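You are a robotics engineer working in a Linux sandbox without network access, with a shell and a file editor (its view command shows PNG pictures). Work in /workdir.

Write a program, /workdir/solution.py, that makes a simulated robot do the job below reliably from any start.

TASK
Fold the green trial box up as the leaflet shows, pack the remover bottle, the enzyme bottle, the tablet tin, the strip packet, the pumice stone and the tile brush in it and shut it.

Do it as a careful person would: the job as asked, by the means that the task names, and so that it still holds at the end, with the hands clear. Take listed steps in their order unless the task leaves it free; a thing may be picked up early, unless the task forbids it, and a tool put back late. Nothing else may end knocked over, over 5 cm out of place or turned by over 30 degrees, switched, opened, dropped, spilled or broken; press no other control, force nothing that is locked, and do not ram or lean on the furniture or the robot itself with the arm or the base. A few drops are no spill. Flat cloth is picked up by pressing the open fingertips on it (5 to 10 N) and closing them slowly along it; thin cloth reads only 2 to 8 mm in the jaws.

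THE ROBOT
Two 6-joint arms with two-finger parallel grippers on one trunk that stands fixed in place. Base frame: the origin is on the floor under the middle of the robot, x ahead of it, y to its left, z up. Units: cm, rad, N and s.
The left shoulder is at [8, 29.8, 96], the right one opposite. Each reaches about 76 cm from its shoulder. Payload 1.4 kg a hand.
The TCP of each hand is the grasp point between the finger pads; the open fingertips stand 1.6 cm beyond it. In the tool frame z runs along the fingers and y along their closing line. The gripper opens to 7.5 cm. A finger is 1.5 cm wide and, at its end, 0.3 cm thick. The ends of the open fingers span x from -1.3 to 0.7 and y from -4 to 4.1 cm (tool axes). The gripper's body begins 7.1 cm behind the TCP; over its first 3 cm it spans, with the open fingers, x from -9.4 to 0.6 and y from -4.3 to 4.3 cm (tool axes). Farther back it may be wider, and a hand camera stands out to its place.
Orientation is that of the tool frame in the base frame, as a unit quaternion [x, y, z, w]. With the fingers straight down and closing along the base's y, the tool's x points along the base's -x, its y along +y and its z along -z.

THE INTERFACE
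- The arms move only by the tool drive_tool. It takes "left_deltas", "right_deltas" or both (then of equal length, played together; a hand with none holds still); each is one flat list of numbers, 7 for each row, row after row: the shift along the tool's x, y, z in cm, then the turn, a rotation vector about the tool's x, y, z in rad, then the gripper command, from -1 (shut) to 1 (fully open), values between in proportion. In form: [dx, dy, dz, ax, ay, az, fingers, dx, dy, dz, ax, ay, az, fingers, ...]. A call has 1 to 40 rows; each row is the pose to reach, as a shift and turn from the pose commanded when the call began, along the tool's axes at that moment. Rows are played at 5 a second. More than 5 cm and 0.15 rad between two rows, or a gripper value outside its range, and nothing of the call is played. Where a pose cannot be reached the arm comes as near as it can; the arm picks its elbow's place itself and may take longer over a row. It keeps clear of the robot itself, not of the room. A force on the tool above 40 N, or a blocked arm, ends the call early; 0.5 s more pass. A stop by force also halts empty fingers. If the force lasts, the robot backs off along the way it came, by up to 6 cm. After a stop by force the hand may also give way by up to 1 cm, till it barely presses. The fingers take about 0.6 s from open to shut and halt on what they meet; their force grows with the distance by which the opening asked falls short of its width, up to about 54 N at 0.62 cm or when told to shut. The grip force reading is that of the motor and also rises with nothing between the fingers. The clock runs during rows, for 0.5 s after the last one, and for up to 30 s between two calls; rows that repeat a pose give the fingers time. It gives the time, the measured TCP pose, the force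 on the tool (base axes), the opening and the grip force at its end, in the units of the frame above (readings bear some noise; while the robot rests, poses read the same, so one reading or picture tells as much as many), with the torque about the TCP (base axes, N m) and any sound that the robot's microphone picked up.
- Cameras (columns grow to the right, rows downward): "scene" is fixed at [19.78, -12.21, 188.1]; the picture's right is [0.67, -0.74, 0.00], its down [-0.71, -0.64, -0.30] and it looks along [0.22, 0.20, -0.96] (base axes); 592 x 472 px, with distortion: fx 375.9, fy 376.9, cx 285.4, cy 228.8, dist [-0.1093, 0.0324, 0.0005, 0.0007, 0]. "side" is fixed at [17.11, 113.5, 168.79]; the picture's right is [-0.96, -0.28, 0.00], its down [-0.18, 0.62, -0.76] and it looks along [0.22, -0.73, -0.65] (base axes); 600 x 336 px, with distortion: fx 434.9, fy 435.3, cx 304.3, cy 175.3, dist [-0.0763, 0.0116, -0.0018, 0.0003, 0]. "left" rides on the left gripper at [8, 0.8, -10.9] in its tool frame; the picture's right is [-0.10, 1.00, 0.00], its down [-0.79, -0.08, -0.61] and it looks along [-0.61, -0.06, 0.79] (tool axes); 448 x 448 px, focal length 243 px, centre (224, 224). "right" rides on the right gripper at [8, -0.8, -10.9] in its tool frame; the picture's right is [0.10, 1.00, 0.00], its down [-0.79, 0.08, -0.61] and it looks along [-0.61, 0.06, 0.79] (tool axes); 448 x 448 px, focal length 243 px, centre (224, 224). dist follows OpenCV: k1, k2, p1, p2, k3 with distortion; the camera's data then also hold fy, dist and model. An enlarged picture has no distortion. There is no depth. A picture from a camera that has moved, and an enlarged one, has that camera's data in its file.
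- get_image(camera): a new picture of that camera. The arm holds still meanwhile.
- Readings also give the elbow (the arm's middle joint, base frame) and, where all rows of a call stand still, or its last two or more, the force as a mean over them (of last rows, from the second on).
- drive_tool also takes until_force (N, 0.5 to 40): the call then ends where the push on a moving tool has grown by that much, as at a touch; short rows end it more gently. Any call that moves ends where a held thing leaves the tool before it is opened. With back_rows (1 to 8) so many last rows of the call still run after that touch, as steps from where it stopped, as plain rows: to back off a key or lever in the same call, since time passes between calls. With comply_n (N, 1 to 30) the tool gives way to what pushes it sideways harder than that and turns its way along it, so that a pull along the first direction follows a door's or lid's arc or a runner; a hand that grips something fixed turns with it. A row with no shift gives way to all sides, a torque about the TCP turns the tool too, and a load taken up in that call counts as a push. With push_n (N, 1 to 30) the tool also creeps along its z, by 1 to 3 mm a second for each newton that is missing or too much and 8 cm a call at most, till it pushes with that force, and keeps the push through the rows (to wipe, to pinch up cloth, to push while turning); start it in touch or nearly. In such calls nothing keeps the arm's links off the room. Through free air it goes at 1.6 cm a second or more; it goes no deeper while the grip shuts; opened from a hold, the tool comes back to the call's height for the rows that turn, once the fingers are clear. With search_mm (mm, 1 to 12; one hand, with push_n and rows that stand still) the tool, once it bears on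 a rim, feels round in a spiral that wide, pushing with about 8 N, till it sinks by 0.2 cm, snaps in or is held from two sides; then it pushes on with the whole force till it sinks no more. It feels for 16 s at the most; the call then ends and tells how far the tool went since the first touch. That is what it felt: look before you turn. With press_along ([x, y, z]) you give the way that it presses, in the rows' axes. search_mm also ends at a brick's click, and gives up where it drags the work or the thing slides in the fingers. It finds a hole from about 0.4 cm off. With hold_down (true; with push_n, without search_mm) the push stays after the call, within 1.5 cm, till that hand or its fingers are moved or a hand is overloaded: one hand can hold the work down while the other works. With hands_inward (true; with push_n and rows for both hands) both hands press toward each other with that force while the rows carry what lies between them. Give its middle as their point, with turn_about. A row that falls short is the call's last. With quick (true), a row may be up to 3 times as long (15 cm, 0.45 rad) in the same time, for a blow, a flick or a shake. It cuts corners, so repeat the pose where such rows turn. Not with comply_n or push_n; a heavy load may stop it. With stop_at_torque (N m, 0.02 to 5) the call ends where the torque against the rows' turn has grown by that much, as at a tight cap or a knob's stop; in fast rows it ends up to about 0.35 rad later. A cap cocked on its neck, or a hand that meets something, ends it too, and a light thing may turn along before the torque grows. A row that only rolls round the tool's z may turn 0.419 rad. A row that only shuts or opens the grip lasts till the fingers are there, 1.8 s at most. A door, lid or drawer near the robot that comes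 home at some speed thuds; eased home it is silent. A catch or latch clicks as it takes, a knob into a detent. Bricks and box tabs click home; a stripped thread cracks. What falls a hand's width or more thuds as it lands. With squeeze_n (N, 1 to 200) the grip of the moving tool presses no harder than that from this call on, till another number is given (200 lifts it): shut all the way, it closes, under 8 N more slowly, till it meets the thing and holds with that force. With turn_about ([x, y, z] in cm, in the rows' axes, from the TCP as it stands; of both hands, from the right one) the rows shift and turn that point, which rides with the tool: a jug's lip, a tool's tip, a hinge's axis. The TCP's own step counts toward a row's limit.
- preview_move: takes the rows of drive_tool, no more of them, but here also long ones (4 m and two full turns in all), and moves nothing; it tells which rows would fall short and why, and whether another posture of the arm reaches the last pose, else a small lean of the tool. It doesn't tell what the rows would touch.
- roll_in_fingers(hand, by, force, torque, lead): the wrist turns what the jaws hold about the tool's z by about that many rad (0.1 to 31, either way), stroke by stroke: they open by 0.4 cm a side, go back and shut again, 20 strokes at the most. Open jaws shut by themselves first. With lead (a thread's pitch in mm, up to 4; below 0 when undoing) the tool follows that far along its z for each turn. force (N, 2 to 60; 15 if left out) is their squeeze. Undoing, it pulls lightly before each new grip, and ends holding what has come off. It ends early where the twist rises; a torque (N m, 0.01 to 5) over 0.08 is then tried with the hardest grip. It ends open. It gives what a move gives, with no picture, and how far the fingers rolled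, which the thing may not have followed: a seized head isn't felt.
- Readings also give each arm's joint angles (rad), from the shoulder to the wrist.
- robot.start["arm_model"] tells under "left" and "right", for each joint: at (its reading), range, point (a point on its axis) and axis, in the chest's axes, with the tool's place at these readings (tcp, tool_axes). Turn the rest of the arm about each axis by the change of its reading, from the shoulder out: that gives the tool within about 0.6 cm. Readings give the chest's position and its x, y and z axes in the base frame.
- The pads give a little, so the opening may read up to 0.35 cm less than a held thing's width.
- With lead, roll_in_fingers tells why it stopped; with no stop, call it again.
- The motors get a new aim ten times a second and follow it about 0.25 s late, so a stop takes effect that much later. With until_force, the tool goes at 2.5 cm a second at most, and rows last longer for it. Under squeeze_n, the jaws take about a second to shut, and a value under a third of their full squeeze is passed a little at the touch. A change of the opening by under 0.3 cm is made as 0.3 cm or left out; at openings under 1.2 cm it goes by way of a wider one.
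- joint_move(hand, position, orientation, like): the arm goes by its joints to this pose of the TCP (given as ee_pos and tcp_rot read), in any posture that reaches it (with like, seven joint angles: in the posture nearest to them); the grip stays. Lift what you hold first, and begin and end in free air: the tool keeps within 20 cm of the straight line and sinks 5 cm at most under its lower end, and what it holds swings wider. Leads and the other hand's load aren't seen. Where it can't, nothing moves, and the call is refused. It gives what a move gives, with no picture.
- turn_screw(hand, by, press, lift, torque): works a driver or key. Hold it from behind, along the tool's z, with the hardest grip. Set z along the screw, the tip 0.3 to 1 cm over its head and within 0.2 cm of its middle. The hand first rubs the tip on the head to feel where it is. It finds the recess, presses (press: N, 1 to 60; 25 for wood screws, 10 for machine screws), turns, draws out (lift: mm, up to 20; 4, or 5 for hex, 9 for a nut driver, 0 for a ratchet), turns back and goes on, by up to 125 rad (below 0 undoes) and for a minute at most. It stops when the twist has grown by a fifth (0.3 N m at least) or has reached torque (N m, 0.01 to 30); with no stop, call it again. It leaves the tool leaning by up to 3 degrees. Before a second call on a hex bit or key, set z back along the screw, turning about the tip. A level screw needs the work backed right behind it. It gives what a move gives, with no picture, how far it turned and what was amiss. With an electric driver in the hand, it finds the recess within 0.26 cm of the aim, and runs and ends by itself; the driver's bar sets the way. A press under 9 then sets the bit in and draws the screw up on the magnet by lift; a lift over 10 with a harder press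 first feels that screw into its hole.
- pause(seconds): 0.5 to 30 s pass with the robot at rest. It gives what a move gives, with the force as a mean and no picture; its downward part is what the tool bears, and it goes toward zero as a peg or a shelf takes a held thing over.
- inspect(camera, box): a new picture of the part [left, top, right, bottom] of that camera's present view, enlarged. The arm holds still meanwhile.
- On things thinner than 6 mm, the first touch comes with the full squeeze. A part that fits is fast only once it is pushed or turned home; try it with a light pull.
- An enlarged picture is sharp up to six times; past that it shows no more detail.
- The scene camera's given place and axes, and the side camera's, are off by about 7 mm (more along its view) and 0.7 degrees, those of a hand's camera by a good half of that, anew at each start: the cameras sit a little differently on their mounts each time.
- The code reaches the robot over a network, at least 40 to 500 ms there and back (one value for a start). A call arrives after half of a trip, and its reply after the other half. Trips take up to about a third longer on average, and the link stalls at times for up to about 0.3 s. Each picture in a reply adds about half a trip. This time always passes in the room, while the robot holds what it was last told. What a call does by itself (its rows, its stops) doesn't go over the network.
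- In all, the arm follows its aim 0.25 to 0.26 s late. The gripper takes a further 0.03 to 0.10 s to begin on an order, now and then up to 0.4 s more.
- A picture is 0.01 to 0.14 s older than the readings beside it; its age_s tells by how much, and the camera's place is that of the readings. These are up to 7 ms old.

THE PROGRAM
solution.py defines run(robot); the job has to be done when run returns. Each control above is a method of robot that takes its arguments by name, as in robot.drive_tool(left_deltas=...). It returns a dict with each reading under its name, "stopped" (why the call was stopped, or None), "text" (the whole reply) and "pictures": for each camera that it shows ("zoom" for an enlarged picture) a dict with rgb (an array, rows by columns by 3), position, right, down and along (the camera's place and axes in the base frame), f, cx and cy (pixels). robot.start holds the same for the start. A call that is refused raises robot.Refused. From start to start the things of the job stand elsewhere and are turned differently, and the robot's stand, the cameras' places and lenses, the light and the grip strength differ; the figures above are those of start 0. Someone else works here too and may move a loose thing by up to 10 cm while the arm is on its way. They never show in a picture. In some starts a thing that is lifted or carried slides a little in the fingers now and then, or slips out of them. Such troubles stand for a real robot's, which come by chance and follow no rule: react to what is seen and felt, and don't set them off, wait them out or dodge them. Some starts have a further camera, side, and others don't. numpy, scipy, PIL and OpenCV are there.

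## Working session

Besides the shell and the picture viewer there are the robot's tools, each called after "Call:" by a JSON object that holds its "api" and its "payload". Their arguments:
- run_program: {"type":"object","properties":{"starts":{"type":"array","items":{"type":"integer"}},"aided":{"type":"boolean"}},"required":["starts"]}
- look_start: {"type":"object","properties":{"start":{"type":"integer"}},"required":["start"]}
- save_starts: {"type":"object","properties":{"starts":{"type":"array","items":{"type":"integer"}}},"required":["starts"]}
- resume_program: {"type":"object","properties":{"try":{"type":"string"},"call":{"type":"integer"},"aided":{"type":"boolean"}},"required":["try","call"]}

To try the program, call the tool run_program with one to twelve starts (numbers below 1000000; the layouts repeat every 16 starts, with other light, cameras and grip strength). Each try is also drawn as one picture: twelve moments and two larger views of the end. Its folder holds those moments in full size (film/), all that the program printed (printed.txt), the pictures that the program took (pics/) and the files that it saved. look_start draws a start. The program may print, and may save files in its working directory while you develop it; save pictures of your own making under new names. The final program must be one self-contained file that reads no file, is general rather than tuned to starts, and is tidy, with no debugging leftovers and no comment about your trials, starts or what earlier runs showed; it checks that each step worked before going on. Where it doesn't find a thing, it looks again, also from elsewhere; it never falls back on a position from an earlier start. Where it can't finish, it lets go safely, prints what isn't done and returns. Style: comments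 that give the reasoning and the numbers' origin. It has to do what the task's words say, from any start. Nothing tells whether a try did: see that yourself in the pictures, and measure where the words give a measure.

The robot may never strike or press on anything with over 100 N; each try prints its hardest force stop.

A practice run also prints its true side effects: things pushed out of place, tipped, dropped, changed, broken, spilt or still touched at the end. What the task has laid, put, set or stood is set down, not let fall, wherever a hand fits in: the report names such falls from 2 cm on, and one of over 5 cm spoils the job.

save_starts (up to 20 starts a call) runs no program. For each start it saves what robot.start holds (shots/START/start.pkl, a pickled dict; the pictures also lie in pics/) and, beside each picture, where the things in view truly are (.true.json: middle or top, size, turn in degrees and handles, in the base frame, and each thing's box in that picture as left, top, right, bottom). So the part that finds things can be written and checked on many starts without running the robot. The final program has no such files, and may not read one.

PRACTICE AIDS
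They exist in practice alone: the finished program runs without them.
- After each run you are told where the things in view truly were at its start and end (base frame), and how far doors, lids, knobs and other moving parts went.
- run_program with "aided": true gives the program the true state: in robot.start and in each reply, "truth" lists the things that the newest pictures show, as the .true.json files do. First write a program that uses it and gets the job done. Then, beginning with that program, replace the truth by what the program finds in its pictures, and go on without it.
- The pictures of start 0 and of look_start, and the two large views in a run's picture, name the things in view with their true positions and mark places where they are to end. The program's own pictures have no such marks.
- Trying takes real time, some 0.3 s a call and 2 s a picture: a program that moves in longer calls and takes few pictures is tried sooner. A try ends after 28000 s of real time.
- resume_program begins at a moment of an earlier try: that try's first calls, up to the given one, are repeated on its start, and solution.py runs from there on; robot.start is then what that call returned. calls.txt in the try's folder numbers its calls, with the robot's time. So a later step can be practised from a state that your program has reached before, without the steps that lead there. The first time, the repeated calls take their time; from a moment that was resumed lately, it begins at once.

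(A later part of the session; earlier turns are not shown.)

```bash
cd /workdir && ls && wc -l *.py
```

```text
__pycache__
an.py
body.py
cal.py
cal2.py
cal3.py
calib.py
core.py
dev.py
devh.py
dry.py
fold.py
fr.py
geo.py
kin.py
lid.py
mont.py
ol.py
old
pack.py
pics
rect.py
rig.py
runs
shots
show.sh
solution.py
st.py
start0
top.py
tr.py
v
vis.py
    34 an.py
    37 body.py
    22 cal.py
    39 cal2.py
    36 cal3.py
   159 calib.py
   126 core.py
   103 dev.py
   142 devh.py
    22 dry.py
   327 fold.py
    11 fr.py
    15 geo.py
    43 kin.py
   220 lid.py
    13 mont.py
    20 ol.py
    94 pack.py
    14 rect.py
   447 rig.py
     8 solution.py
    10 st.py
    17 top.py
    19 tr.py
   217 vis.py
  2195 total
```

```bash
cd /workdir && cat core.py
```

```text
import re
from collections import namedtuple
from itertools import product

import cv2
import numpy as np
from scipy.optimize import least_squares
from scipy.spatial import cKDTree
from scipy.spatial.distance import cdist
from scipy.spatial.transform import Rotation

HANDS = ("left", "right")
TABLE = 74.0
U, V, UP = np.eye(3)
rad = np.radians


LOG = [lambda *a: None]


def log(*a):
    LOG[0](*a)


class Trouble(Exception):
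    """A step could not be done."""


def unit(v):
    v = np.array(v, float)
    return v / np.linalg.norm(v)


def wrap(angle):
    return (angle + np.pi) % (2 * np.pi) - np.pi


def turn(axis, angle):
    """Rotation matrix about a unit axis (angle in rad)."""
    return rotmat(np.multiply(axis, angle))


def rotvec(R):
    return cv2.Rodrigues(np.ascontiguousarray(R))[0].ravel()


def rotmat(v):
    return cv2.Rodrigues(np.array(v, float))[0]


def cross(a, b):
    return a[..., [1, 2, 0]] * b[..., [2, 0, 1]] - a[..., [2, 0, 1]] * b[..., [1, 2, 0]]


def frame(z, y):
    """Tool orientation with the fingers along z, closing as nearly as possible along y."""
    z = unit(z)
    y = np.array(y, float)
    y = unit(y - z * (y @ z))
    return np.column_stack([cross(y, z), y, z])


JOINTS = [0, 1, 3, 4, 5, 6]
STIFFNESS = np.array([80, 80, 80, 10, 10, 10.0])
UPRIGHT = np.array([0, 0, 1, 1, 1, 0]) * np.pi / 2
TIP = 1.3


class Arm:
    def __init__(self, model, chest):
        self.at = np.array(model["at"])[JOINTS]
        self.limits = np.array(model["range"])[JOINTS]
        self.points = np.array(model["point"])[JOINTS] + chest
        self.axes = np.array([unit(model["axis"][j]) for j in JOINTS])
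        self.tcp = np.array(model["tcp"]) + chest
        self.tool = Rotation.from_matrix(np.array(model["tool_axes"]).T).as_matrix()
        p, self.down, points, axes = self.chain(UPRIGHT)
        self.senses = np.sign((axes * [UP, V, V, V, U, UP]).sum(1))
        wrist = np.r_[points[5][:2], points[4][2]]
        self.wrist = self.down.T @ (wrist - p)
        self.links = np.diff([complex(x, z) for x, _, z in (*points[:4], wrist)])

    def chain(self, q):
        R, t, points, axes = np.eye(3), np.zeros(3), [], []
        for point, axis, angle in zip(self.points, self.axes, q - self.at):
            points.append(R @ point + t)
            axes.append(R @ axis)
            r = turn(axis, angle)
            t, R = t + R @ (point - r @ point), R @ r
        return R @ self.tcp + t, R @ self.tool, np.array(points), np.array(axes)

    def inverse(self, p, R):
        """Joint angles for a pose, elbow up (None: too far)."""
        x, y, z = p + R @ self.wrist - self.points[0]
        yaw = np.arctan2(y, x)
        M = turn(UP, -yaw) @ R @ self.down.T
        pitch, roll, spin = np.arctan2(M[0, 2], M[2, 2]), -np.arcsin(np.clip(M[1, 2], -1, 1)), np.arctan2(M[1, 0], M[1, 1])
        shoulder, upper, fore, last = self.links
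        span = complex(np.hypot(x, y), z) - shoulder - last * np.exp(-1j * pitch)
        bend = (abs(span) ** 2 - abs(upper) ** 2 - abs(fore) ** 2) / (2 * abs(upper) * abs(fore))
        if abs(bend) > 1:
            return None
        elbow = np.angle(fore / upper) + np.arccos(bend)
        lift = np.angle((upper + fore * np.exp(-1j * elbow)) / span)
        return wrap(UPRIGHT + self.senses * [yaw, lift, elbow, pitch - lift - elbow, roll, spin])


HAND_SPHERES = np.array([(*p, 2.2) for p in np.linspace((8.85, 0, -12), (1.06, 0, -10.5), 4)]
                        + [(x, y, -6.3, 1.85) for x in (-8.85, -4.5, -0.2) for y in (-5.3, 0, 5.3)]
                        + [(-4.4, 0, z, 3.95) for z in (-11, -14, -17)])
FINGER_SPHERES = np.array([(-0.1, 0.15, 0.7, 0.7), (-0.4, 0.4, -1, 1), (-0.5, 0.9, -3, 1.2), (-3.3, 0.7, -3, 1.2)])
PLATE = np.array([-20, -42.1, 79.8]), np.array([15.7, 42.1, 85.0])


def spheres(chain, width):
    p, R, points, _ = chain
    fingers = FINGER_SPHERES + [0, width / 2, 0, 0]
    hand = np.vstack([fingers, fingers * [1, -1, 1, 1], HAND_SPHERES])
    t = np.linspace(0, 1, 7)[:, None]
    centres = np.vstack([hand[:, :3] @ R.T + p, points[4] + t[::3] * (points[3] - points[4]), points[3] + t * (points[2] - points[3])])
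    return centres, np.r_[hand[:, 3], [3.95] * 3, [5.55] * 7]


def plate_gap(centres, radii):
    d = np.maximum(PLATE[0] - centres, centres - PLATE[1])
    return (np.linalg.norm(np.maximum(d, 0), axis=1) - radii).min()
```

```bash
cd /workdir && cat vis.py
```

```text
from core import *

CARD = 0.25


def mirrored(points):
    return [(-u, v) for u, v in points[::-1]]


def symmetric(half):
    return half + mirrored(half)


def _panels():
    P = {"base": (None, (0, -9.25), (1, 0), symmetric([(10.15, -9.15), (10.15, 9.15)])),
         "front": ("base", (0, -9.15), (-1, 0), symmetric([(10.2, -14.4), (10.2, -9.15)])),
         "top": ("front", (0, -14.48), (-1, 0), symmetric([(9.72, -15.17), (9.75, -14.4)])),
         "inner": ("top", (0, -15.17), (-1, 0), symmetric([(3.7, -20.29), (3.95, -20.59), (7.1, -20.59), (7.35, -20.29), (9.42, -20.29), (9.72, -15.17)])),
         "back": ("base", (0, 9.15), (1, 0), symmetric([(10.1, 9.15), (10.1, 14.4)])),
         "lid": ("back", (0, 14.45), (1, 0), symmetric([(9.68, 14.4), (9.68, 31.72)])),
         "flap": ("lid", (0, 31.74), (1, 0), symmetric([(9.08, 31.72), (7.89, 36.12)]))}
    side = [(10.15, -8.75), (15.3, -8.75), (15.3, 8.75), (10.15, 8.75)]
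    ear = [(10.45, 8.75), (15.1, 8.75), (15.1, 12.75), (14.13, 14.65), (10.45, 14.65)]
    wing = [(9.68, 15.1), (10.5, 15.28), (11.38, 15.83), (12.3, 16.83), (13.18, 18.15), (14.06, 20.0),
            (14.06, 29.26), (9.68, 31.06)]
    for name, s in (("far", 1), ("near", -1)):
        flip = (lambda points: points) if s > 0 else mirrored
        P[name] = ("base", (s * 10.15, 0), (0, -s), flip(side))
        P[name + " back ear"] = (name, (0, 8.8), (1, 0), flip(ear))
        P[name + " front ear"] = (name, (0, -8.8), (-1, 0), flip([(u, -v) for u, v in ear[::-1]]))
        P[name + " wing"] = ("lid", (s * 9.69, 0), (0, -s), flip(wing))
    return P


PANELS = _panels()


def panel_poses(angles):
    """Each panel's (R, t) from the flat blank's mid-plane to the box frame; angles in degrees."""
    poses = {}
    for name, (parent, pivot, axis, _) in PANELS.items():
        R, t = poses[parent] if parent else (np.eye(3), np.array([0, 0, CARD / 2]))
        a = angles.get(name, 0.0)
        if a:
            r, c = turn((*axis, 0), np.radians(a)), np.array([*pivot, 0.0])
            R, t = R @ r, t + R @ (c - r @ c)
        poses[name] = R, t
    return poses


def _rim(spacing=0.8):
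    names, points, tangents = [], [], []
    for k, (_, _, _, corners) in enumerate(PANELS.values()):
        corners = np.array(corners, float)
        for a, b in zip(corners, np.roll(corners, -1, 0)):
            n = max(1, int(round(np.linalg.norm(b - a) / spacing)))
            for t in (np.arange(n) + 0.5) / n:
                names.append(k), points.append([*(a + t * (b - a)), 0]), tangents.append([*unit(b - a), 0])
    return np.array(names), np.array(points), np.array(tangents)


RIM_PANEL, RIM_POINT, RIM_TANGENT = _rim()
CORNERS = [np.array([(u, v, 0) for u, v in panel[3]]) for panel in PANELS.values()]


def folded(poses, flat, panel):
    """Points of the flat blank, each on its panel (by number), in the box frame."""
    turns, shifts = (np.array(part)[panel] for part in zip(*poses.values()))
    return np.einsum("nij,nj->ni", turns, flat) + shifts


WOOD = np.array([-0.10, -0.35])
CARD_TINT = np.array([0.47, 0.42])


def pose_of(pic):
    return np.array(pic["position"], float), Rotation.from_matrix(np.column_stack([pic["right"], pic["down"], pic["along"]])).as_matrix()


class View:
    def __init__(self, pic, wood=WOOD):
        self.p, self.R = pose_of(pic)
        self.f = np.array([pic["f"], pic.get("fy", pic["f"])], float)
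        self.c = np.array([pic["cx"], pic["cy"]], float) - 0.5
        self.dist = pic.get("dist")
        self.rgb = cv2.GaussianBlur(pic["rgb"].astype(np.float32), (0, 0), 0.8)
        self.size = np.array(self.rgb.shape[1::-1])
        logs = np.log(self.rgb + 6)
        logs[..., 0] = np.where(self.rgb[..., 0] > 248, np.maximum(logs[..., 0], logs[..., 1] - wood[0]), logs[..., 0])
        self.tint = (logs[..., 1:] - logs[..., :1] - wood).astype(np.float32)
        self.tint[self.rgb.min(2) > 245] = 0.09, 0.26
        green, blue, light = self.tint[..., 0], self.tint[..., 1], self.rgb.mean(2)
        card, table = (green > 0.35) & (blue < green + 0.3), np.hypot(green, blue) < 0.12
        dark = max(1.15 * np.percentile(light[card], 75) if card.sum() > 2000 else 0, 0.72 * np.median(light[table]) if table.sum() > 2000 else 0)
        self.tint[(light < min(dark, 170)) & (np.abs(green - 0.09) < 0.11) & (np.abs(blue - 0.33) < 0.2)] = np.nan
        self.card = np.where(blue < green + 0.3, np.clip((green - 0.27) / 0.08, -1, 1), np.nan)

    def lens(self, C):
        """Pixels of points given in the camera's frame."""
        xy = C[..., :2] / np.maximum(C[..., 2:], 0.01)
        if self.dist is not None:
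            k1, k2, p1, p2, _ = self.dist
            x, y = xy[..., 0], xy[..., 1]
            r = np.minimum(x * x + y * y, 2.0)
            f = 1 + k1 * r + k2 * r * r
            xy = np.stack([x * f + 2 * p1 * x * y + p2 * (r + 2 * x * x), y * f + p1 * (r + 2 * y * y) + 2 * p2 * x * y], -1)
        return np.clip(xy * self.f + self.c, -3e4, 3e4)

    def project(self, X):
        return self.lens((np.asarray(X, float) - self.p) @ self.R)

    def holds(self, px):
        return ((px >= 0) & (px <= self.size - 1)).all(-1)

    def mask(self, polygons, scale=1.0):
        """The pixels that these convex polygons, given in the camera's frame, cover."""
        mask = np.zeros(np.round(self.size[::-1] * scale).astype(int), np.uint8)
        for C in polygons:
            ahead = C[:, 2] > 1
            if not ahead.all():
                step, cut = np.roll(C, -1, 0) - C, ahead != np.roll(ahead, -1)
                C = np.vstack([C[ahead], C[cut] + step[cut] * (1 - C[cut, 2:]) / step[cut, 2:]])
            if len(C):
                px = (self.lens(C) + 0.5) * scale - 0.5
                cv2.fillConvexPoly(mask, cv2.convexHull(np.round(px * 8).astype(np.int32)), 1, shift=3)
        return mask

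    def hide(self, solids):
        """Blank out what lies behind these convex solids."""
        mask = self.mask([(corners - self.p) @ self.R for corners in solids]) > 0
        self.tint[mask] = self.card[mask] = np.nan


def sample(image, px):
    px = px.astype(np.float32)
    return cv2.remap(image, px[..., 0], px[..., 1], cv2.INTER_LINEAR, borderMode=cv2.BORDER_CONSTANT, borderValue=[np.nan] * 4)


def silhouette(view, R, t, poses, scale=1.0):
    """Mask of the box whose frame lies at (R, t) in the camera's frame."""
    return view.mask([(corners @ turned.T + shift) @ R.T + t for corners, (turned, shift) in zip(CORNERS, poses.values())], scale)


Outline = namedtuple("Outline", "flat panel px normal scale")


def outline(view, R, t, poses):
    """Points where the box's green faces should end against the background; the cut edges are brown."""
    def place(flat):
        return folded(poses, flat, RIM_PANEL) @ R.T + t

    middle = place(RIM_POINT)
    flat = RIM_POINT - CARD / 2 * UP * np.sign(((place(RIM_POINT + UP) - middle) * middle).sum(1))[:, None]
    C = place(flat)
    px, scale = view.lens(C), np.maximum(view.f[0] / np.maximum(C[:, 2], 1), 7)
    along, inward = (view.lens(place(flat + 0.1 * d)) - px for d in (RIM_TANGENT, cross(UP[None], RIM_TANGENT)))
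    normal = along[:, ::-1] * [1, -1] / (np.linalg.norm(along, axis=1)[:, None] + 1e-9)
    normal *= np.where((inward * normal).sum(1) > 0, -1, 1)[:, None]
    mask, keep = silhouette(view, R, t, poses).astype(np.float32), C[:, 2] > 3
    for gap in (0.25, 0.7):
        keep &= sample(mask, (px + gap * scale[:, None] * normal)[None])[0] == 0
    return Outline(flat[keep], RIM_PANEL[keep], px[keep], normal[keep], scale[keep])


def across(image, line, offsets):
    """Samples of an image at these offsets (cm) along each normal of an outline."""
    if not len(line.px):
        return np.zeros((0, len(offsets)))
    return sample(image, line.px[:, None] + np.asarray(offsets)[None, :, None] * (line.scale[:, None] * line.normal)[:, None])


def find_edges(view, line, span):
    """How far (cm) along each normal the card really ends (nan: not seen)."""
    s = np.arange(-span - 0.8, span + 0.8, 0.05)
    sums = np.cumsum(np.nan_to_num(across(view.card, line, s)), 1)
    k = np.arange(14, len(s) - 14)
    inside, outside = (sums[:, k - 3] - sums[:, k - 13]) / 10, (sums[:, k + 12] - sums[:, k + 2]) / 10
    step = (inside > 0.55) * (outside < -0.55) * (inside - outside + (2 * sums[:, k] - sums[:, k - 4] - sums[:, k + 4]) / 4)
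    best = k[(step * np.exp(-0.1 * (s[k] / span) ** 2)).argmax(1)]
    green = across(view.tint[..., 0], line, s)[np.arange(len(best))[:, None], best[:, None] + np.arange(-9, 10)]
    high, low = green[:, :3].mean(1)[:, None], green[:, -3:].mean(1)[:, None]
    rise = np.clip((green[:, 3:-3] - low) / np.maximum(high - low, 0.1) - 0.5, -0.5, 0.5)
    return np.where(step.max(1) > 0, s[best] + 0.05 * rise.sum(1), np.nan)


Fit = namedtuple("Fit", "x spread count share shares")


def align(views, state, start, spread, spans, guess=None):
    """Fit parameters so that the box's outline lies on the edges seen; state(x) gives (R, t, panel poses) for each view."""
    x = np.array(start if guess is None else guess, float)
    for span in spans:
        marks = []
        for view, s in zip(views, state(x)):
            line = outline(view, *s)
            off = find_edges(view, line, span)
            line = Outline(*(part[np.isfinite(off)] for part in line))
            marks.append((view, line, line.px + (off[np.isfinite(off)] * line.scale)[:, None] * line.normal))

        def miss(x):
            return np.concatenate([((view.lens(folded(poses, line.flat, line.panel) @ R.T + t) - goal) * line.normal).sum(1) / line.scale
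                                   for (view, line, goal), (R, t, poses) in zip(marks, state(x))])

        trust = np.concatenate([np.full(len(goal), min(1, 25 / (len(goal) + 1)) / 0.25 ** 2) for _, _, goal in marks])
        r, last = miss(x), x
        J = np.stack([(miss(x + 1e-4 * e) - r) / 1e-4 for e in np.eye(len(x))], 1)
        for _ in range(3):
            w = trust / (1 + ((r + J @ (x - last)) / (span / 3)) ** 2)
            H = J.T @ (J * w[:, None]) + np.diag(spread ** -2.0)
            x = last - np.linalg.solve(H, J.T @ (w * r) + (last - start) / spread ** 2)
    agree = []
    for view, s in zip(views, state(x)):
        card = across(view.card, outline(view, *s), (-0.6, -0.35, 0.35, 0.6))
        card = card[np.isfinite(card).all(1)]
        agree.append((card[:, :2].max(1) > 0) & (card[:, 2:].min(1) < 0))
    count = sum(map(len, agree))
    return Fit(x, np.sqrt(np.diag(np.linalg.inv(H))), count, sum(a.sum() for a in agree) / max(count, 1), [a.sum() / max(len(a), 1) for a in agree])
```

```bash
cd /workdir && cat rig.py
```

```text
from vis import *

NO_FORCE = np.zeros(6)
PARK = np.array([-0.8, 0.1, 1.6, 1.3, 1.57, 0.0])


Body = namedtuple("Body", "centres aimed radii slack")
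Choice = namedtuple("Choice", "result score margin swept")
NO_CHOICE = Choice(None, -99, -99, None)
ARM_GAP = 1.2
BALL = np.array([5.5 * unit(d) for d in product((-1, 0, 1), repeat=3) if any(d)])


def mutual_gap(a, b):
    return (np.minimum(cdist(a.centres, b.centres), cdist(a.aimed, b.aimed)) - a.radii[:, None] - b.radii).min()


class Hand(Arm):
    def __init__(self, name, start):
        super().__init__(start["arm_model"][name], np.array(start["chest position"]))
        self.name = name
        self.side = 1 if name == "left" else -1
        self.lag_middle = np.array([0, -2, -3, 1, 0, 0]) / 1000
        self.lag_half = np.array([5.5, 27, 16, 11, 13, 13]) / 1000
        self.backlash = np.array([3, 1, 0.5, 1, 2, 1.5]) / 1000
        self.way = np.zeros(6)
        self.q = np.array(start[name + "_joint angles"])[JOINTS]
        self.goal, self.sent = self.q.copy(), self.q.copy()
        self.opening = self.width = start[name + "_width"]
        self.force, self.felt = NO_FORCE, np.zeros(3)
        self.set_error(np.zeros(18))
        eye, axes = pose_of(start["pictures"][name])
        R = Rotation.from_quat(start[name + "_tcp_rot"]).as_matrix()
        self.mount = R.T @ (eye - start[name + "_ee_pos"]), R.T @ axes
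        self.load, self.astray = None, False

    def set_error(self, x):
        self.error = np.array(x)
        self.base_turn, self.camera_turn = rotmat(x[6:9]), rotmat(x[15:18])
        self.base_shift = self.points[0] - self.base_turn @ self.points[0] + x[9:12]

    def true_chain(self, q):
        p, R, points, axes = self.chain(q + self.error[:6])
        B = self.base_turn
        return B @ p + self.base_shift, B @ R, points @ B.T + self.base_shift, axes @ B.T

    def pose(self, q):
        return self.true_chain(q)[:2]

    def ik(self, p, R):
        q = self.inverse(self.base_turn.T @ (p - self.base_shift), self.base_turn.T @ R)
        return None if q is None else q - self.error[:6]

    def links_now(self):
        return self.q - self.way * self.backlash

    def now(self):
        return self.pose(self.links_now())

    def camera(self, q):
        p, R = self.pose(q)
        return p + R @ (self.mount[0] + self.error[12:15]), R @ self.mount[1] @ self.camera_turn

    def push(self, q, load):
        """How far the joints' aims must lie beyond q for the tool to exert this force (N) and moment about the TCP (N cm)."""
        if not load.any():
            return 0.0
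        p, _, points, axes = self.true_chain(q)
        return (cross(axes, p - points) @ load[:3] + axes @ load[3:]) / 100 / STIFFNESS

    def hardness(self, q):
        """Upright stiffness at the TCP (N/cm): the higher, the more the joints' friction upsets a light touch."""
        p, _, points, axes = self.true_chain(q)
        J = cross(axes, p - points).T
        return np.linalg.inv(J / (100 * STIFFNESS) @ J.T)[2, 2]

    def body(self, q, width, force=NO_FORCE):
        """The arm's spheres where they truly are, and where the controller takes its aim to be."""
        aim = q + self.push(q, force)
        (centres, radii), (aimed, _) = spheres(self.true_chain(q), width), spheres(self.chain(aim), width)
        stops = min(np.minimum(a - self.limits[:, 0], self.limits[:, 1] - a).min() for a in (q, aim)) - 0.03
        return Body(centres, aimed, radii, min(20 * stops, plate_gap(aimed, radii) - 0.9, plate_gap(centres, radii) + 0.3))

    def body_now(self):
        return self.body(self.goal, self.opening, self.force)

    def solids(self, whole=True):
        """Convex solids that enclose the fingers and the rest of the hand, and those for the links."""
        p, R, points, _ = self.true_chain(self.links_now())
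        half = self.width / 2
        finger = np.array([(x, half + y, z) for xs, ys, z in (((-1.2, 1), (-0.3, 0.6), 1.9), ((-6.5, 1), (-0.3, 2.2), -3), ((-9, 1), (-0.3, 3), -7)) for x in xs for y in ys])
        parts = [finger, finger * [1, -1, 1], list(product((-9.8, 1.2), (-7, 7), (-5, -9)))]
        if whole:
            parts += [list(product((-8.6, 0), (-4.2, 4.2), (-9, -20))), list(product((0, 11), (-2.2, 2.2), (-8.5, -14)))]
        return [np.array(part) @ R.T + p for part in parts] + [np.vstack([a + BALL, b + BALL]) for a, b in zip(points[:4], points[1:5]) if whole]


class Frame:
    """Axes that lie on the table."""

    def __init__(self, x=0.0, y=0.0, yaw=0.0):
        self.place(x, y, yaw)

    def place(self, x, y, yaw):
        self.p, self.yaw, self.R = np.array([x, y, TABLE]), yaw, turn(UP, yaw)

    def at(self, *place):
        return self.p + self.R @ np.array(place, float)

    def local(self, points):
        return (points - self.p) @ self.R


def panel_cloud(outline, spacing=0.9):
    polygon = np.array(outline, np.float32)
    lo, hi = polygon.min(0), polygon.max(0)
    grid = [(u, v) for u in np.linspace(lo[0], hi[0], int((hi[0] - lo[0]) / spacing) + 2)
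            for v in np.linspace(lo[1], hi[1], int((hi[1] - lo[1]) / spacing) + 2)]
    return np.array([(u, v, 0) for u, v in grid if cv2.pointPolygonTest(polygon, (float(u), float(v)), True) > -0.2])


PANEL_CLOUDS = {name: panel_cloud(panel[3]) for name, panel in PANELS.items()}


class Box(Frame):
    def __init__(self, x, y, yaw, angles={}):
        super().__init__(x, y, yaw)
        self.angles = dict(angles)

    def seen_from(self, view):
        return view.R.T @ self.R, view.R.T @ (self.p - view.p)

    def cloud(self, names=PANELS):
        poses = panel_poses(self.angles)
        return np.vstack([PANEL_CLOUDS[n] @ poses[n][0].T + poses[n][1] for n in names]) @ self.R.T + self.p


class To:
    """A waypoint: where a point of the tool is to be, the tool's orientation, its opening and the force it exerts."""

    def __init__(self, hand, place, R, point, width, force, rows):
        self.hand, self.place, self.R, self.point = hand, place, R, point
        self.width, self.force, self.rows = width, np.r_[force, cross(R @ point, force)], rows

    def joints(self):
        return self.hand.ik(self.place - self.R @ self.point, self.R)


def tip_corners(width):
    return np.array([(x, s * (width / 2 + t), TIP) for x in (-0.85, 0.65) for t in (0, 0.3) for s in (1, -1)])


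def lowest(R, width):
    """The fingertip's corner that is nearest the table, in the tool frame."""
    C = tip_corners(width)
    return C[np.argmin(C @ R[2])]


class Finger:
    """A point of a hand, steered in a frame on the table."""

    def __init__(self, hand, frame, R, width=0.0, point=None):
        self.hand, self.frame, self.R, self.width = hand, frame, R, width
        self.point = lowest(R, width) if point is None else np.array(point, float)
        self.level = 0.0

    def to(self, place, force=(0, 0, 0), rows=1, R=None, width=None, point=None):
        F = self.frame
        return To(self.hand, F.at(*place) + self.level * UP, F.R @ (self.R if R is None else R),
                  self.point if point is None else np.array(point, float), self.width if width is None else width,
                  F.R @ np.array(force, float), rows)

    def where(self, point=None):
        p, R = self.hand.now()
        return self.frame.local(p + R @ (self.point if point is None else point)) - self.level * UP


class Cloud:
    def __init__(self, *parts):
        self.tree = cKDTree(np.vstack([*parts, [0, 0, -1000]]))

    def gap(self, centres, radii):
        return (self.tree.query(centres, distance_upper_bound=12)[0] - radii).min()


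def subdivided(rows):
    """The rows with others put between them, so that no step passes the drive's limits of 5 cm and 0.15 rad."""
    fine = {hand: [(hand.sent, hand.opening, hand.goal, hand.way, hand.force)] for hand in rows}
    for step in zip(*rows.values()):
        parts = 1
        for hand, row in zip(rows, step):
            (p0, R0), (p1, R1) = hand.chain(fine[hand][-1][0])[:2], hand.chain(row[0])[:2]
            parts = max(parts, int(max(np.linalg.norm(p1 - p0) / 4.6, np.linalg.norm(rotvec(R0.T @ R1)) / 0.14)) + 1)
        for hand, row in zip(rows, step):
            last = fine[hand][-1]
            fine[hand] += [tuple(a + (b - a) * i / parts for a, b in zip(last, row)) for i in range(1, parts + 1)]
    return {hand: r[1:] for hand, r in fine.items()}


class Rig:
    def __init__(self, robot):
        self.robot = robot
        self.hands = {h: Hand(h, robot.start) for h in HANDS}
        self.left, self.right = self.hands["left"], self.hands["right"]
        self.left.other, self.right.other = self.right, self.left
        self.fixed = {c: View(p) for c, p in robot.start["pictures"].items() if c not in HANDS}
        self.box, self.holder, self.obstacles, self.wood, self.clicks = None, None, {}, {}, 0

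    def read(self, reply):
        self.reply = reply
        self.clicks += str(reply.get("heard")).count("click")
        for h, hand in self.hands.items():
            hand.q = np.array(reply[h + "_joint angles"])[JOINTS]
            hand.width = reply[h + "_width"]
            hand.felt = np.array(reply.get(h + "_mean force", reply[h + "_wrist_force"]))

    def pause(self, seconds):
        self.read(self.robot.pause(seconds=seconds))

    def play(self, paths, rest=2, dither=0, period=1, **options):
        """paths: hand -> rows of (joint angles, opening, force)."""
        count = max(map(len, paths.values())) + rest
        rows = {}
        for hand, path in paths.items():
            last, way, rows[hand] = hand.links_now(), hand.way, []
            for k, (q, width, force) in enumerate(path + [path[-1]] * (count - len(path))):
                way = np.clip(way + (q - last) / 0.002, -1, 1)
                shake = dither * (-1) ** (k // period) * (k < count - 1) * np.array([1, 1, -1, 1, 1, 1])
                sent = q + hand.lag_middle + (shake if dither else way) * hand.lag_half + way * hand.backlash + hand.push(q, force)
                rows[hand].append((np.clip(sent, hand.limits[:, 0] + 0.005, hand.limits[:, 1] - 0.005), width, q, way, force))
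                last = q
        while rows[hand]:
            rows = self.send(subdivided(rows), options)

    def send(self, rows, options):
        """Play as many of the rows as one call takes; returns those that are left."""
        deltas = {}
        for hand, r in rows.items():
            p0, R0 = hand.chain(hand.sent)[:2]
            flat = []
            for row in r[:40]:
                p, R = hand.chain(row[0])[:2]
                flat += [*(R0.T @ (p - p0)), *rotvec(R0.T @ R), np.clip(row[1] / 3.75 - 1, -1, 1)]
            deltas[hand.name + "_deltas"] = [float(x) for x in flat]
        reply = self.robot.drive_tool(**deltas, **options)
        self.read(reply)
        stopped, row = reply["stopped"], re.search(r"row (\d+)", reply["stopped"] or "")
        played = int(row[1]) if row else 40
        for hand, r in rows.items():
            hand.sent, hand.opening, hand.goal, hand.way, hand.force = r[:played][-1]
            if stopped:
                hand.sent, hand.goal, hand.force = hand.q.copy(), hand.q.copy(), NO_FORCE
        short = [f"{k}: {v}" for k, v in reply.items() if "out of reach" in k]
        if stopped or short:
            log("STOP", stopped, short, [(h.name, h.felt, round(mutual_gap(h.body_now(), h.other.body_now()), 1), round(h.body_now().slack, 1)) for h in self.hands.values()])
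            # Card that gives way between the fingers is taken for a thing that has dropped out of them.
            if stopped and ("left the tool" not in stopped or any(hand.load is not None for hand in rows)):
                raise Trouble(stopped)
            for hand in rows:
                hand.astray |= any(line.startswith(hand.name) for line in short)
            if any(float(cm) > 1.5 for line in short for cm in re.findall(r"short by ([\d.]+) cm", line)):
                raise Trouble("a pose was out of reach")
        return {hand: r[played:] for hand, r in rows.items()}

    def line(self, hand, waypoints, speed):
        (p, R), width, force, point, rows = hand.pose(hand.goal), hand.opening, hand.force, waypoints[0].point, []
        place = p + R @ point
        for w in waypoints:
            spin = rotvec(R.T @ w.R)
            n = max(w.rows, int(np.ceil(max(np.linalg.norm(w.place - place), 12 * np.linalg.norm(spin)) / (speed / 5) - 1e-6)))
            for t in np.arange(1, n + 1) / n:
                r = R @ rotmat(t * spin)
                q = hand.ik(place + t * (w.place - place) - r @ (point + t * (w.point - point)), r)
                if q is None or (q < hand.limits[:, 0] - 0.05).any() or (q > hand.limits[:, 1] + 0.05).any():
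                    raise Trouble(f"the {hand.name} arm can't reach {np.round(w.place, 1)}")
                rows.append((q, width + t * (w.width - width), force + t * (w.force - force)))
            place, R, width, force, point = w.place, w.R, w.width, w.force, w.point
        return rows

    def move(self, *waypoints, speed=8.0, **options):
        """Straight lines through the waypoints of one or both hands; speed in cm/s."""
        ways = {}
        for w in waypoints:
            ways.setdefault(w.hand, []).append(w)
        self.play({hand: self.line(hand, w, speed) for hand, w in ways.items()}, **options)

    def swing(self, routes, width):
        """Move in joint space through free air; routes: hand -> joint angles to pass through."""
        paths = {}
        for hand, stops in routes.items():
            path, last = paths.setdefault(hand, []), hand.goal
            for q in stops:
                n = int(np.max(np.abs(q - last) / [.09, .09, .1, .13, .13, .135])) + 1
                steps = np.arange(1, n + 1) / n
                if q is stops[-1]:
                    steps = 1 - (1 - np.arange(1, n + 4) / (n + 3)) ** 1.5
                path += [(last + t * (q - last), width, NO_FORCE) for t in steps]
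                last = q
        self.play(paths, rest=2)

    def surroundings(self):
        return Cloud(*self.obstacles.values(), *([self.box.cloud()] if self.box else []))

    def travel(self, hand, q, width=None):
        """Swing to q by the first of several routes that keeps clear of everything."""
        width = hand.opening if width is None else width
        wide = max(width, hand.opening)
        cloud, other = self.surroundings(), hand.other.body_now()

        def gaps(q):
            centres, _, radii, slack = body = hand.body(q, wide)
            if hand.load is not None:
                p, R = hand.pose(q)
                centres, radii = np.vstack([centres, hand.load @ R.T + p]), np.r_[radii, [1.0] * len(hand.load)]
            return np.array([cloud.gap(centres, radii), (centres[:, 2] - radii).min() - TABLE, mutual_gap(body, other) - 1, slack + 1.5])

        ends = [(end, np.minimum(gaps(end) - 0.3, 2.0)) for end in (hand.goal, q)]

        def shortfall(stops, enough):
            worst = 0.0
            for a, b in zip([hand.goal] + stops, stops):
                for t in np.linspace(0, 1, int(np.abs(b - a).max() / 0.05) + 2)[1:]:
                    at = a + t * (b - a)
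                    need = np.minimum(*(least + 5 * np.abs(at - end).max() for end, least in ends))
                    worst = max(worst, (np.minimum(need, 2.0) - gaps(at)).max())
                    if worst > enough:
                        return worst
            return worst

        def lifted(q, height, back):
            p, R = hand.pose(q)
            above = hand.ik(p + height * UP - back * R[:, 2], R)
            return [] if above is None else [np.clip(above, hand.limits[:, 0] + 0.06, hand.limits[:, 1] - 0.06)]

        def routes():
            yield []
            rng = np.random.default_rng(0)
            high = (hand.goal + q) / 2 * [1, 0, 0, 0, 0.5, 1] + [0, 0.05, 1.5, 1.0, 0.785, 0]
            for middle in [[], [high]] + [[high + rng.normal(0, [.4, .2, .3, .4, .3, .3])] for _ in range(25)]:
                for height, back in ((3, 3), (8, 0), (2, 8), (15, 0)):
                    yield lifted(hand.goal, height, back) + middle + lifted(q, height, back)

        best = 1e9, None
        for via in routes():
            best = min(best, (shortfall(via + [q], best[0]), via + [q]), key=lambda b: b[0])
            if best[0] <= 0:
                break
        log("   travel", hand.name, q, "vias", len(best[1]) - 1, "short", round(best[0], 1))
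        if best[0] > 2.0:
            raise Trouble(f"the {hand.name} arm has no free way")
        self.swing({hand: best[1]}, width)
        if hand.astray and hand.body_now().slack > 1:
            self.realign(hand)

    def realign(self, hand):
        """Rows count from the commanded pose, which a stop leaves unknown: a joint move sets it anew."""
        p, R = hand.chain(hand.sent)[:2]
        log("realign before", 1000 * (hand.q - hand.goal))
        self.read(self.robot.joint_move(hand=hand.name, position=p.tolist(), orientation=Rotation.from_matrix(R).as_quat().tolist(),
                                        like=np.insert(hand.sent, 2, 0).tolist()))
        log("realign after", 1000 * (hand.q - hand.goal))
        hand.astray = False

    def go(self, waypoint):
        q = waypoint.joints()
        if q is None or waypoint.hand.body(q, waypoint.width).slack < -1:
            raise Trouble(f"the {waypoint.hand.name} arm can't reach {np.round(waypoint.place, 1)}")
        other = waypoint.hand.other
        if not (self.holder and self.holder.hand is other) and mutual_gap(waypoint.hand.body(q, waypoint.width), other.body_now()) < 6:
            self.park(other)
        self.travel(waypoint.hand, q, waypoint.width)

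    def park(self, hand):
        self.travel(hand, PARK)

    def look(self, camera, box=None):
        reply = self.robot.get_image(camera=camera) if box is None else self.robot.inspect(camera=camera, box=[int(b) for b in box])
        view = View(next(iter(reply["pictures"].values())), self.wood.get(camera, WOOD))
        view.camera = camera
        if camera in HANDS:
            view.q = self.hands[camera].links_now()
            view.p, view.R = self.hands[camera].camera(view.q)
        else:
            view.p, view.R = self.fixed[camera].p, self.fixed[camera].R
        view.hide([solid for hand in self.hands.values() for solid in hand.solids(hand.name != camera)])
        return view

    def zoom(self, camera, points, margin=10):
        whole = self.fixed[camera]
        px = whole.project(points)
        return self.look(camera, [*np.clip(px.min(0) - margin, 0, whole.size - 60), *np.clip(px.max(0) + margin, 60, whole.size)])


class Site:
    """What a step's hands have to keep clear of: the walls may be touched by the fingers only."""

    def __init__(self, obstacles, walls=(), other=None):
        self.obstacles, self.walls, self.other = Cloud(*obstacles), Cloud(*walls), other

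    def rate(self, cost, result, waypoints):
        """The least room (cm) that these waypoints leave to stops, plate, table and obstacles, and what that is worth."""
        least, bodies = 9.0, []
        for w in waypoints:
            q = w.joints()
            if q is None:
                return NO_CHOICE
            centres, _, radii, slack = body = w.hand.body(q, w.width, w.force)
            least = min(least, slack, (centres[8:, 2] - radii[8:]).min() - TABLE - 0.3)
            if least > -1.5:
                least = min(least, self.obstacles.gap(centres, radii) - 0.5, self.walls.gap(centres[8:], radii[8:]),
                            mutual_gap(body, self.other) - ARM_GAP if self.other else 9)
            if least <= -1.5:
                return NO_CHOICE
            bodies.append(body)
        swept = Body(*(np.concatenate(part) for part in list(zip(*bodies))[:3]), least)
        return Choice(result, worth(least) - cost, least, swept)

    def rank(self, options):
        """options: (cost, result, waypoints)."""
        return sorted((c for c in (self.rate(*o) for o in options) if c.result is not None), key=lambda c: -c.score)

    def choose(self, options):
        best = NO_CHOICE
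        for option in sorted(options, key=lambda o: o[0]):
            if -option[0] <= best.score:
                break
            best = max(best, self.rate(*option), key=lambda c: c.score)
        return best


def worth(margin):
    return -2 * max(1.5 - margin, 0) - 8 * max(-margin, 0)


def pair(firsts, seconds, cost=lambda a, b: 0):
    """The best two choices, one of each ranked list, that keep clear of each other."""
    best = NO_CHOICE
    for a in firsts:
        for b in seconds:
            if a.score + b.score <= best.score:
                break
            score = a.score + b.score - cost(a.result, b.result)
            if score > best.score:
                gap = mutual_gap(a.swept, b.swept) - ARM_GAP
                if gap > -1 and score + worth(gap) > best.score:
                    best = Choice((a.result, b.result), score + worth(gap), min(a.margin, b.margin, gap), None)
    return best
```

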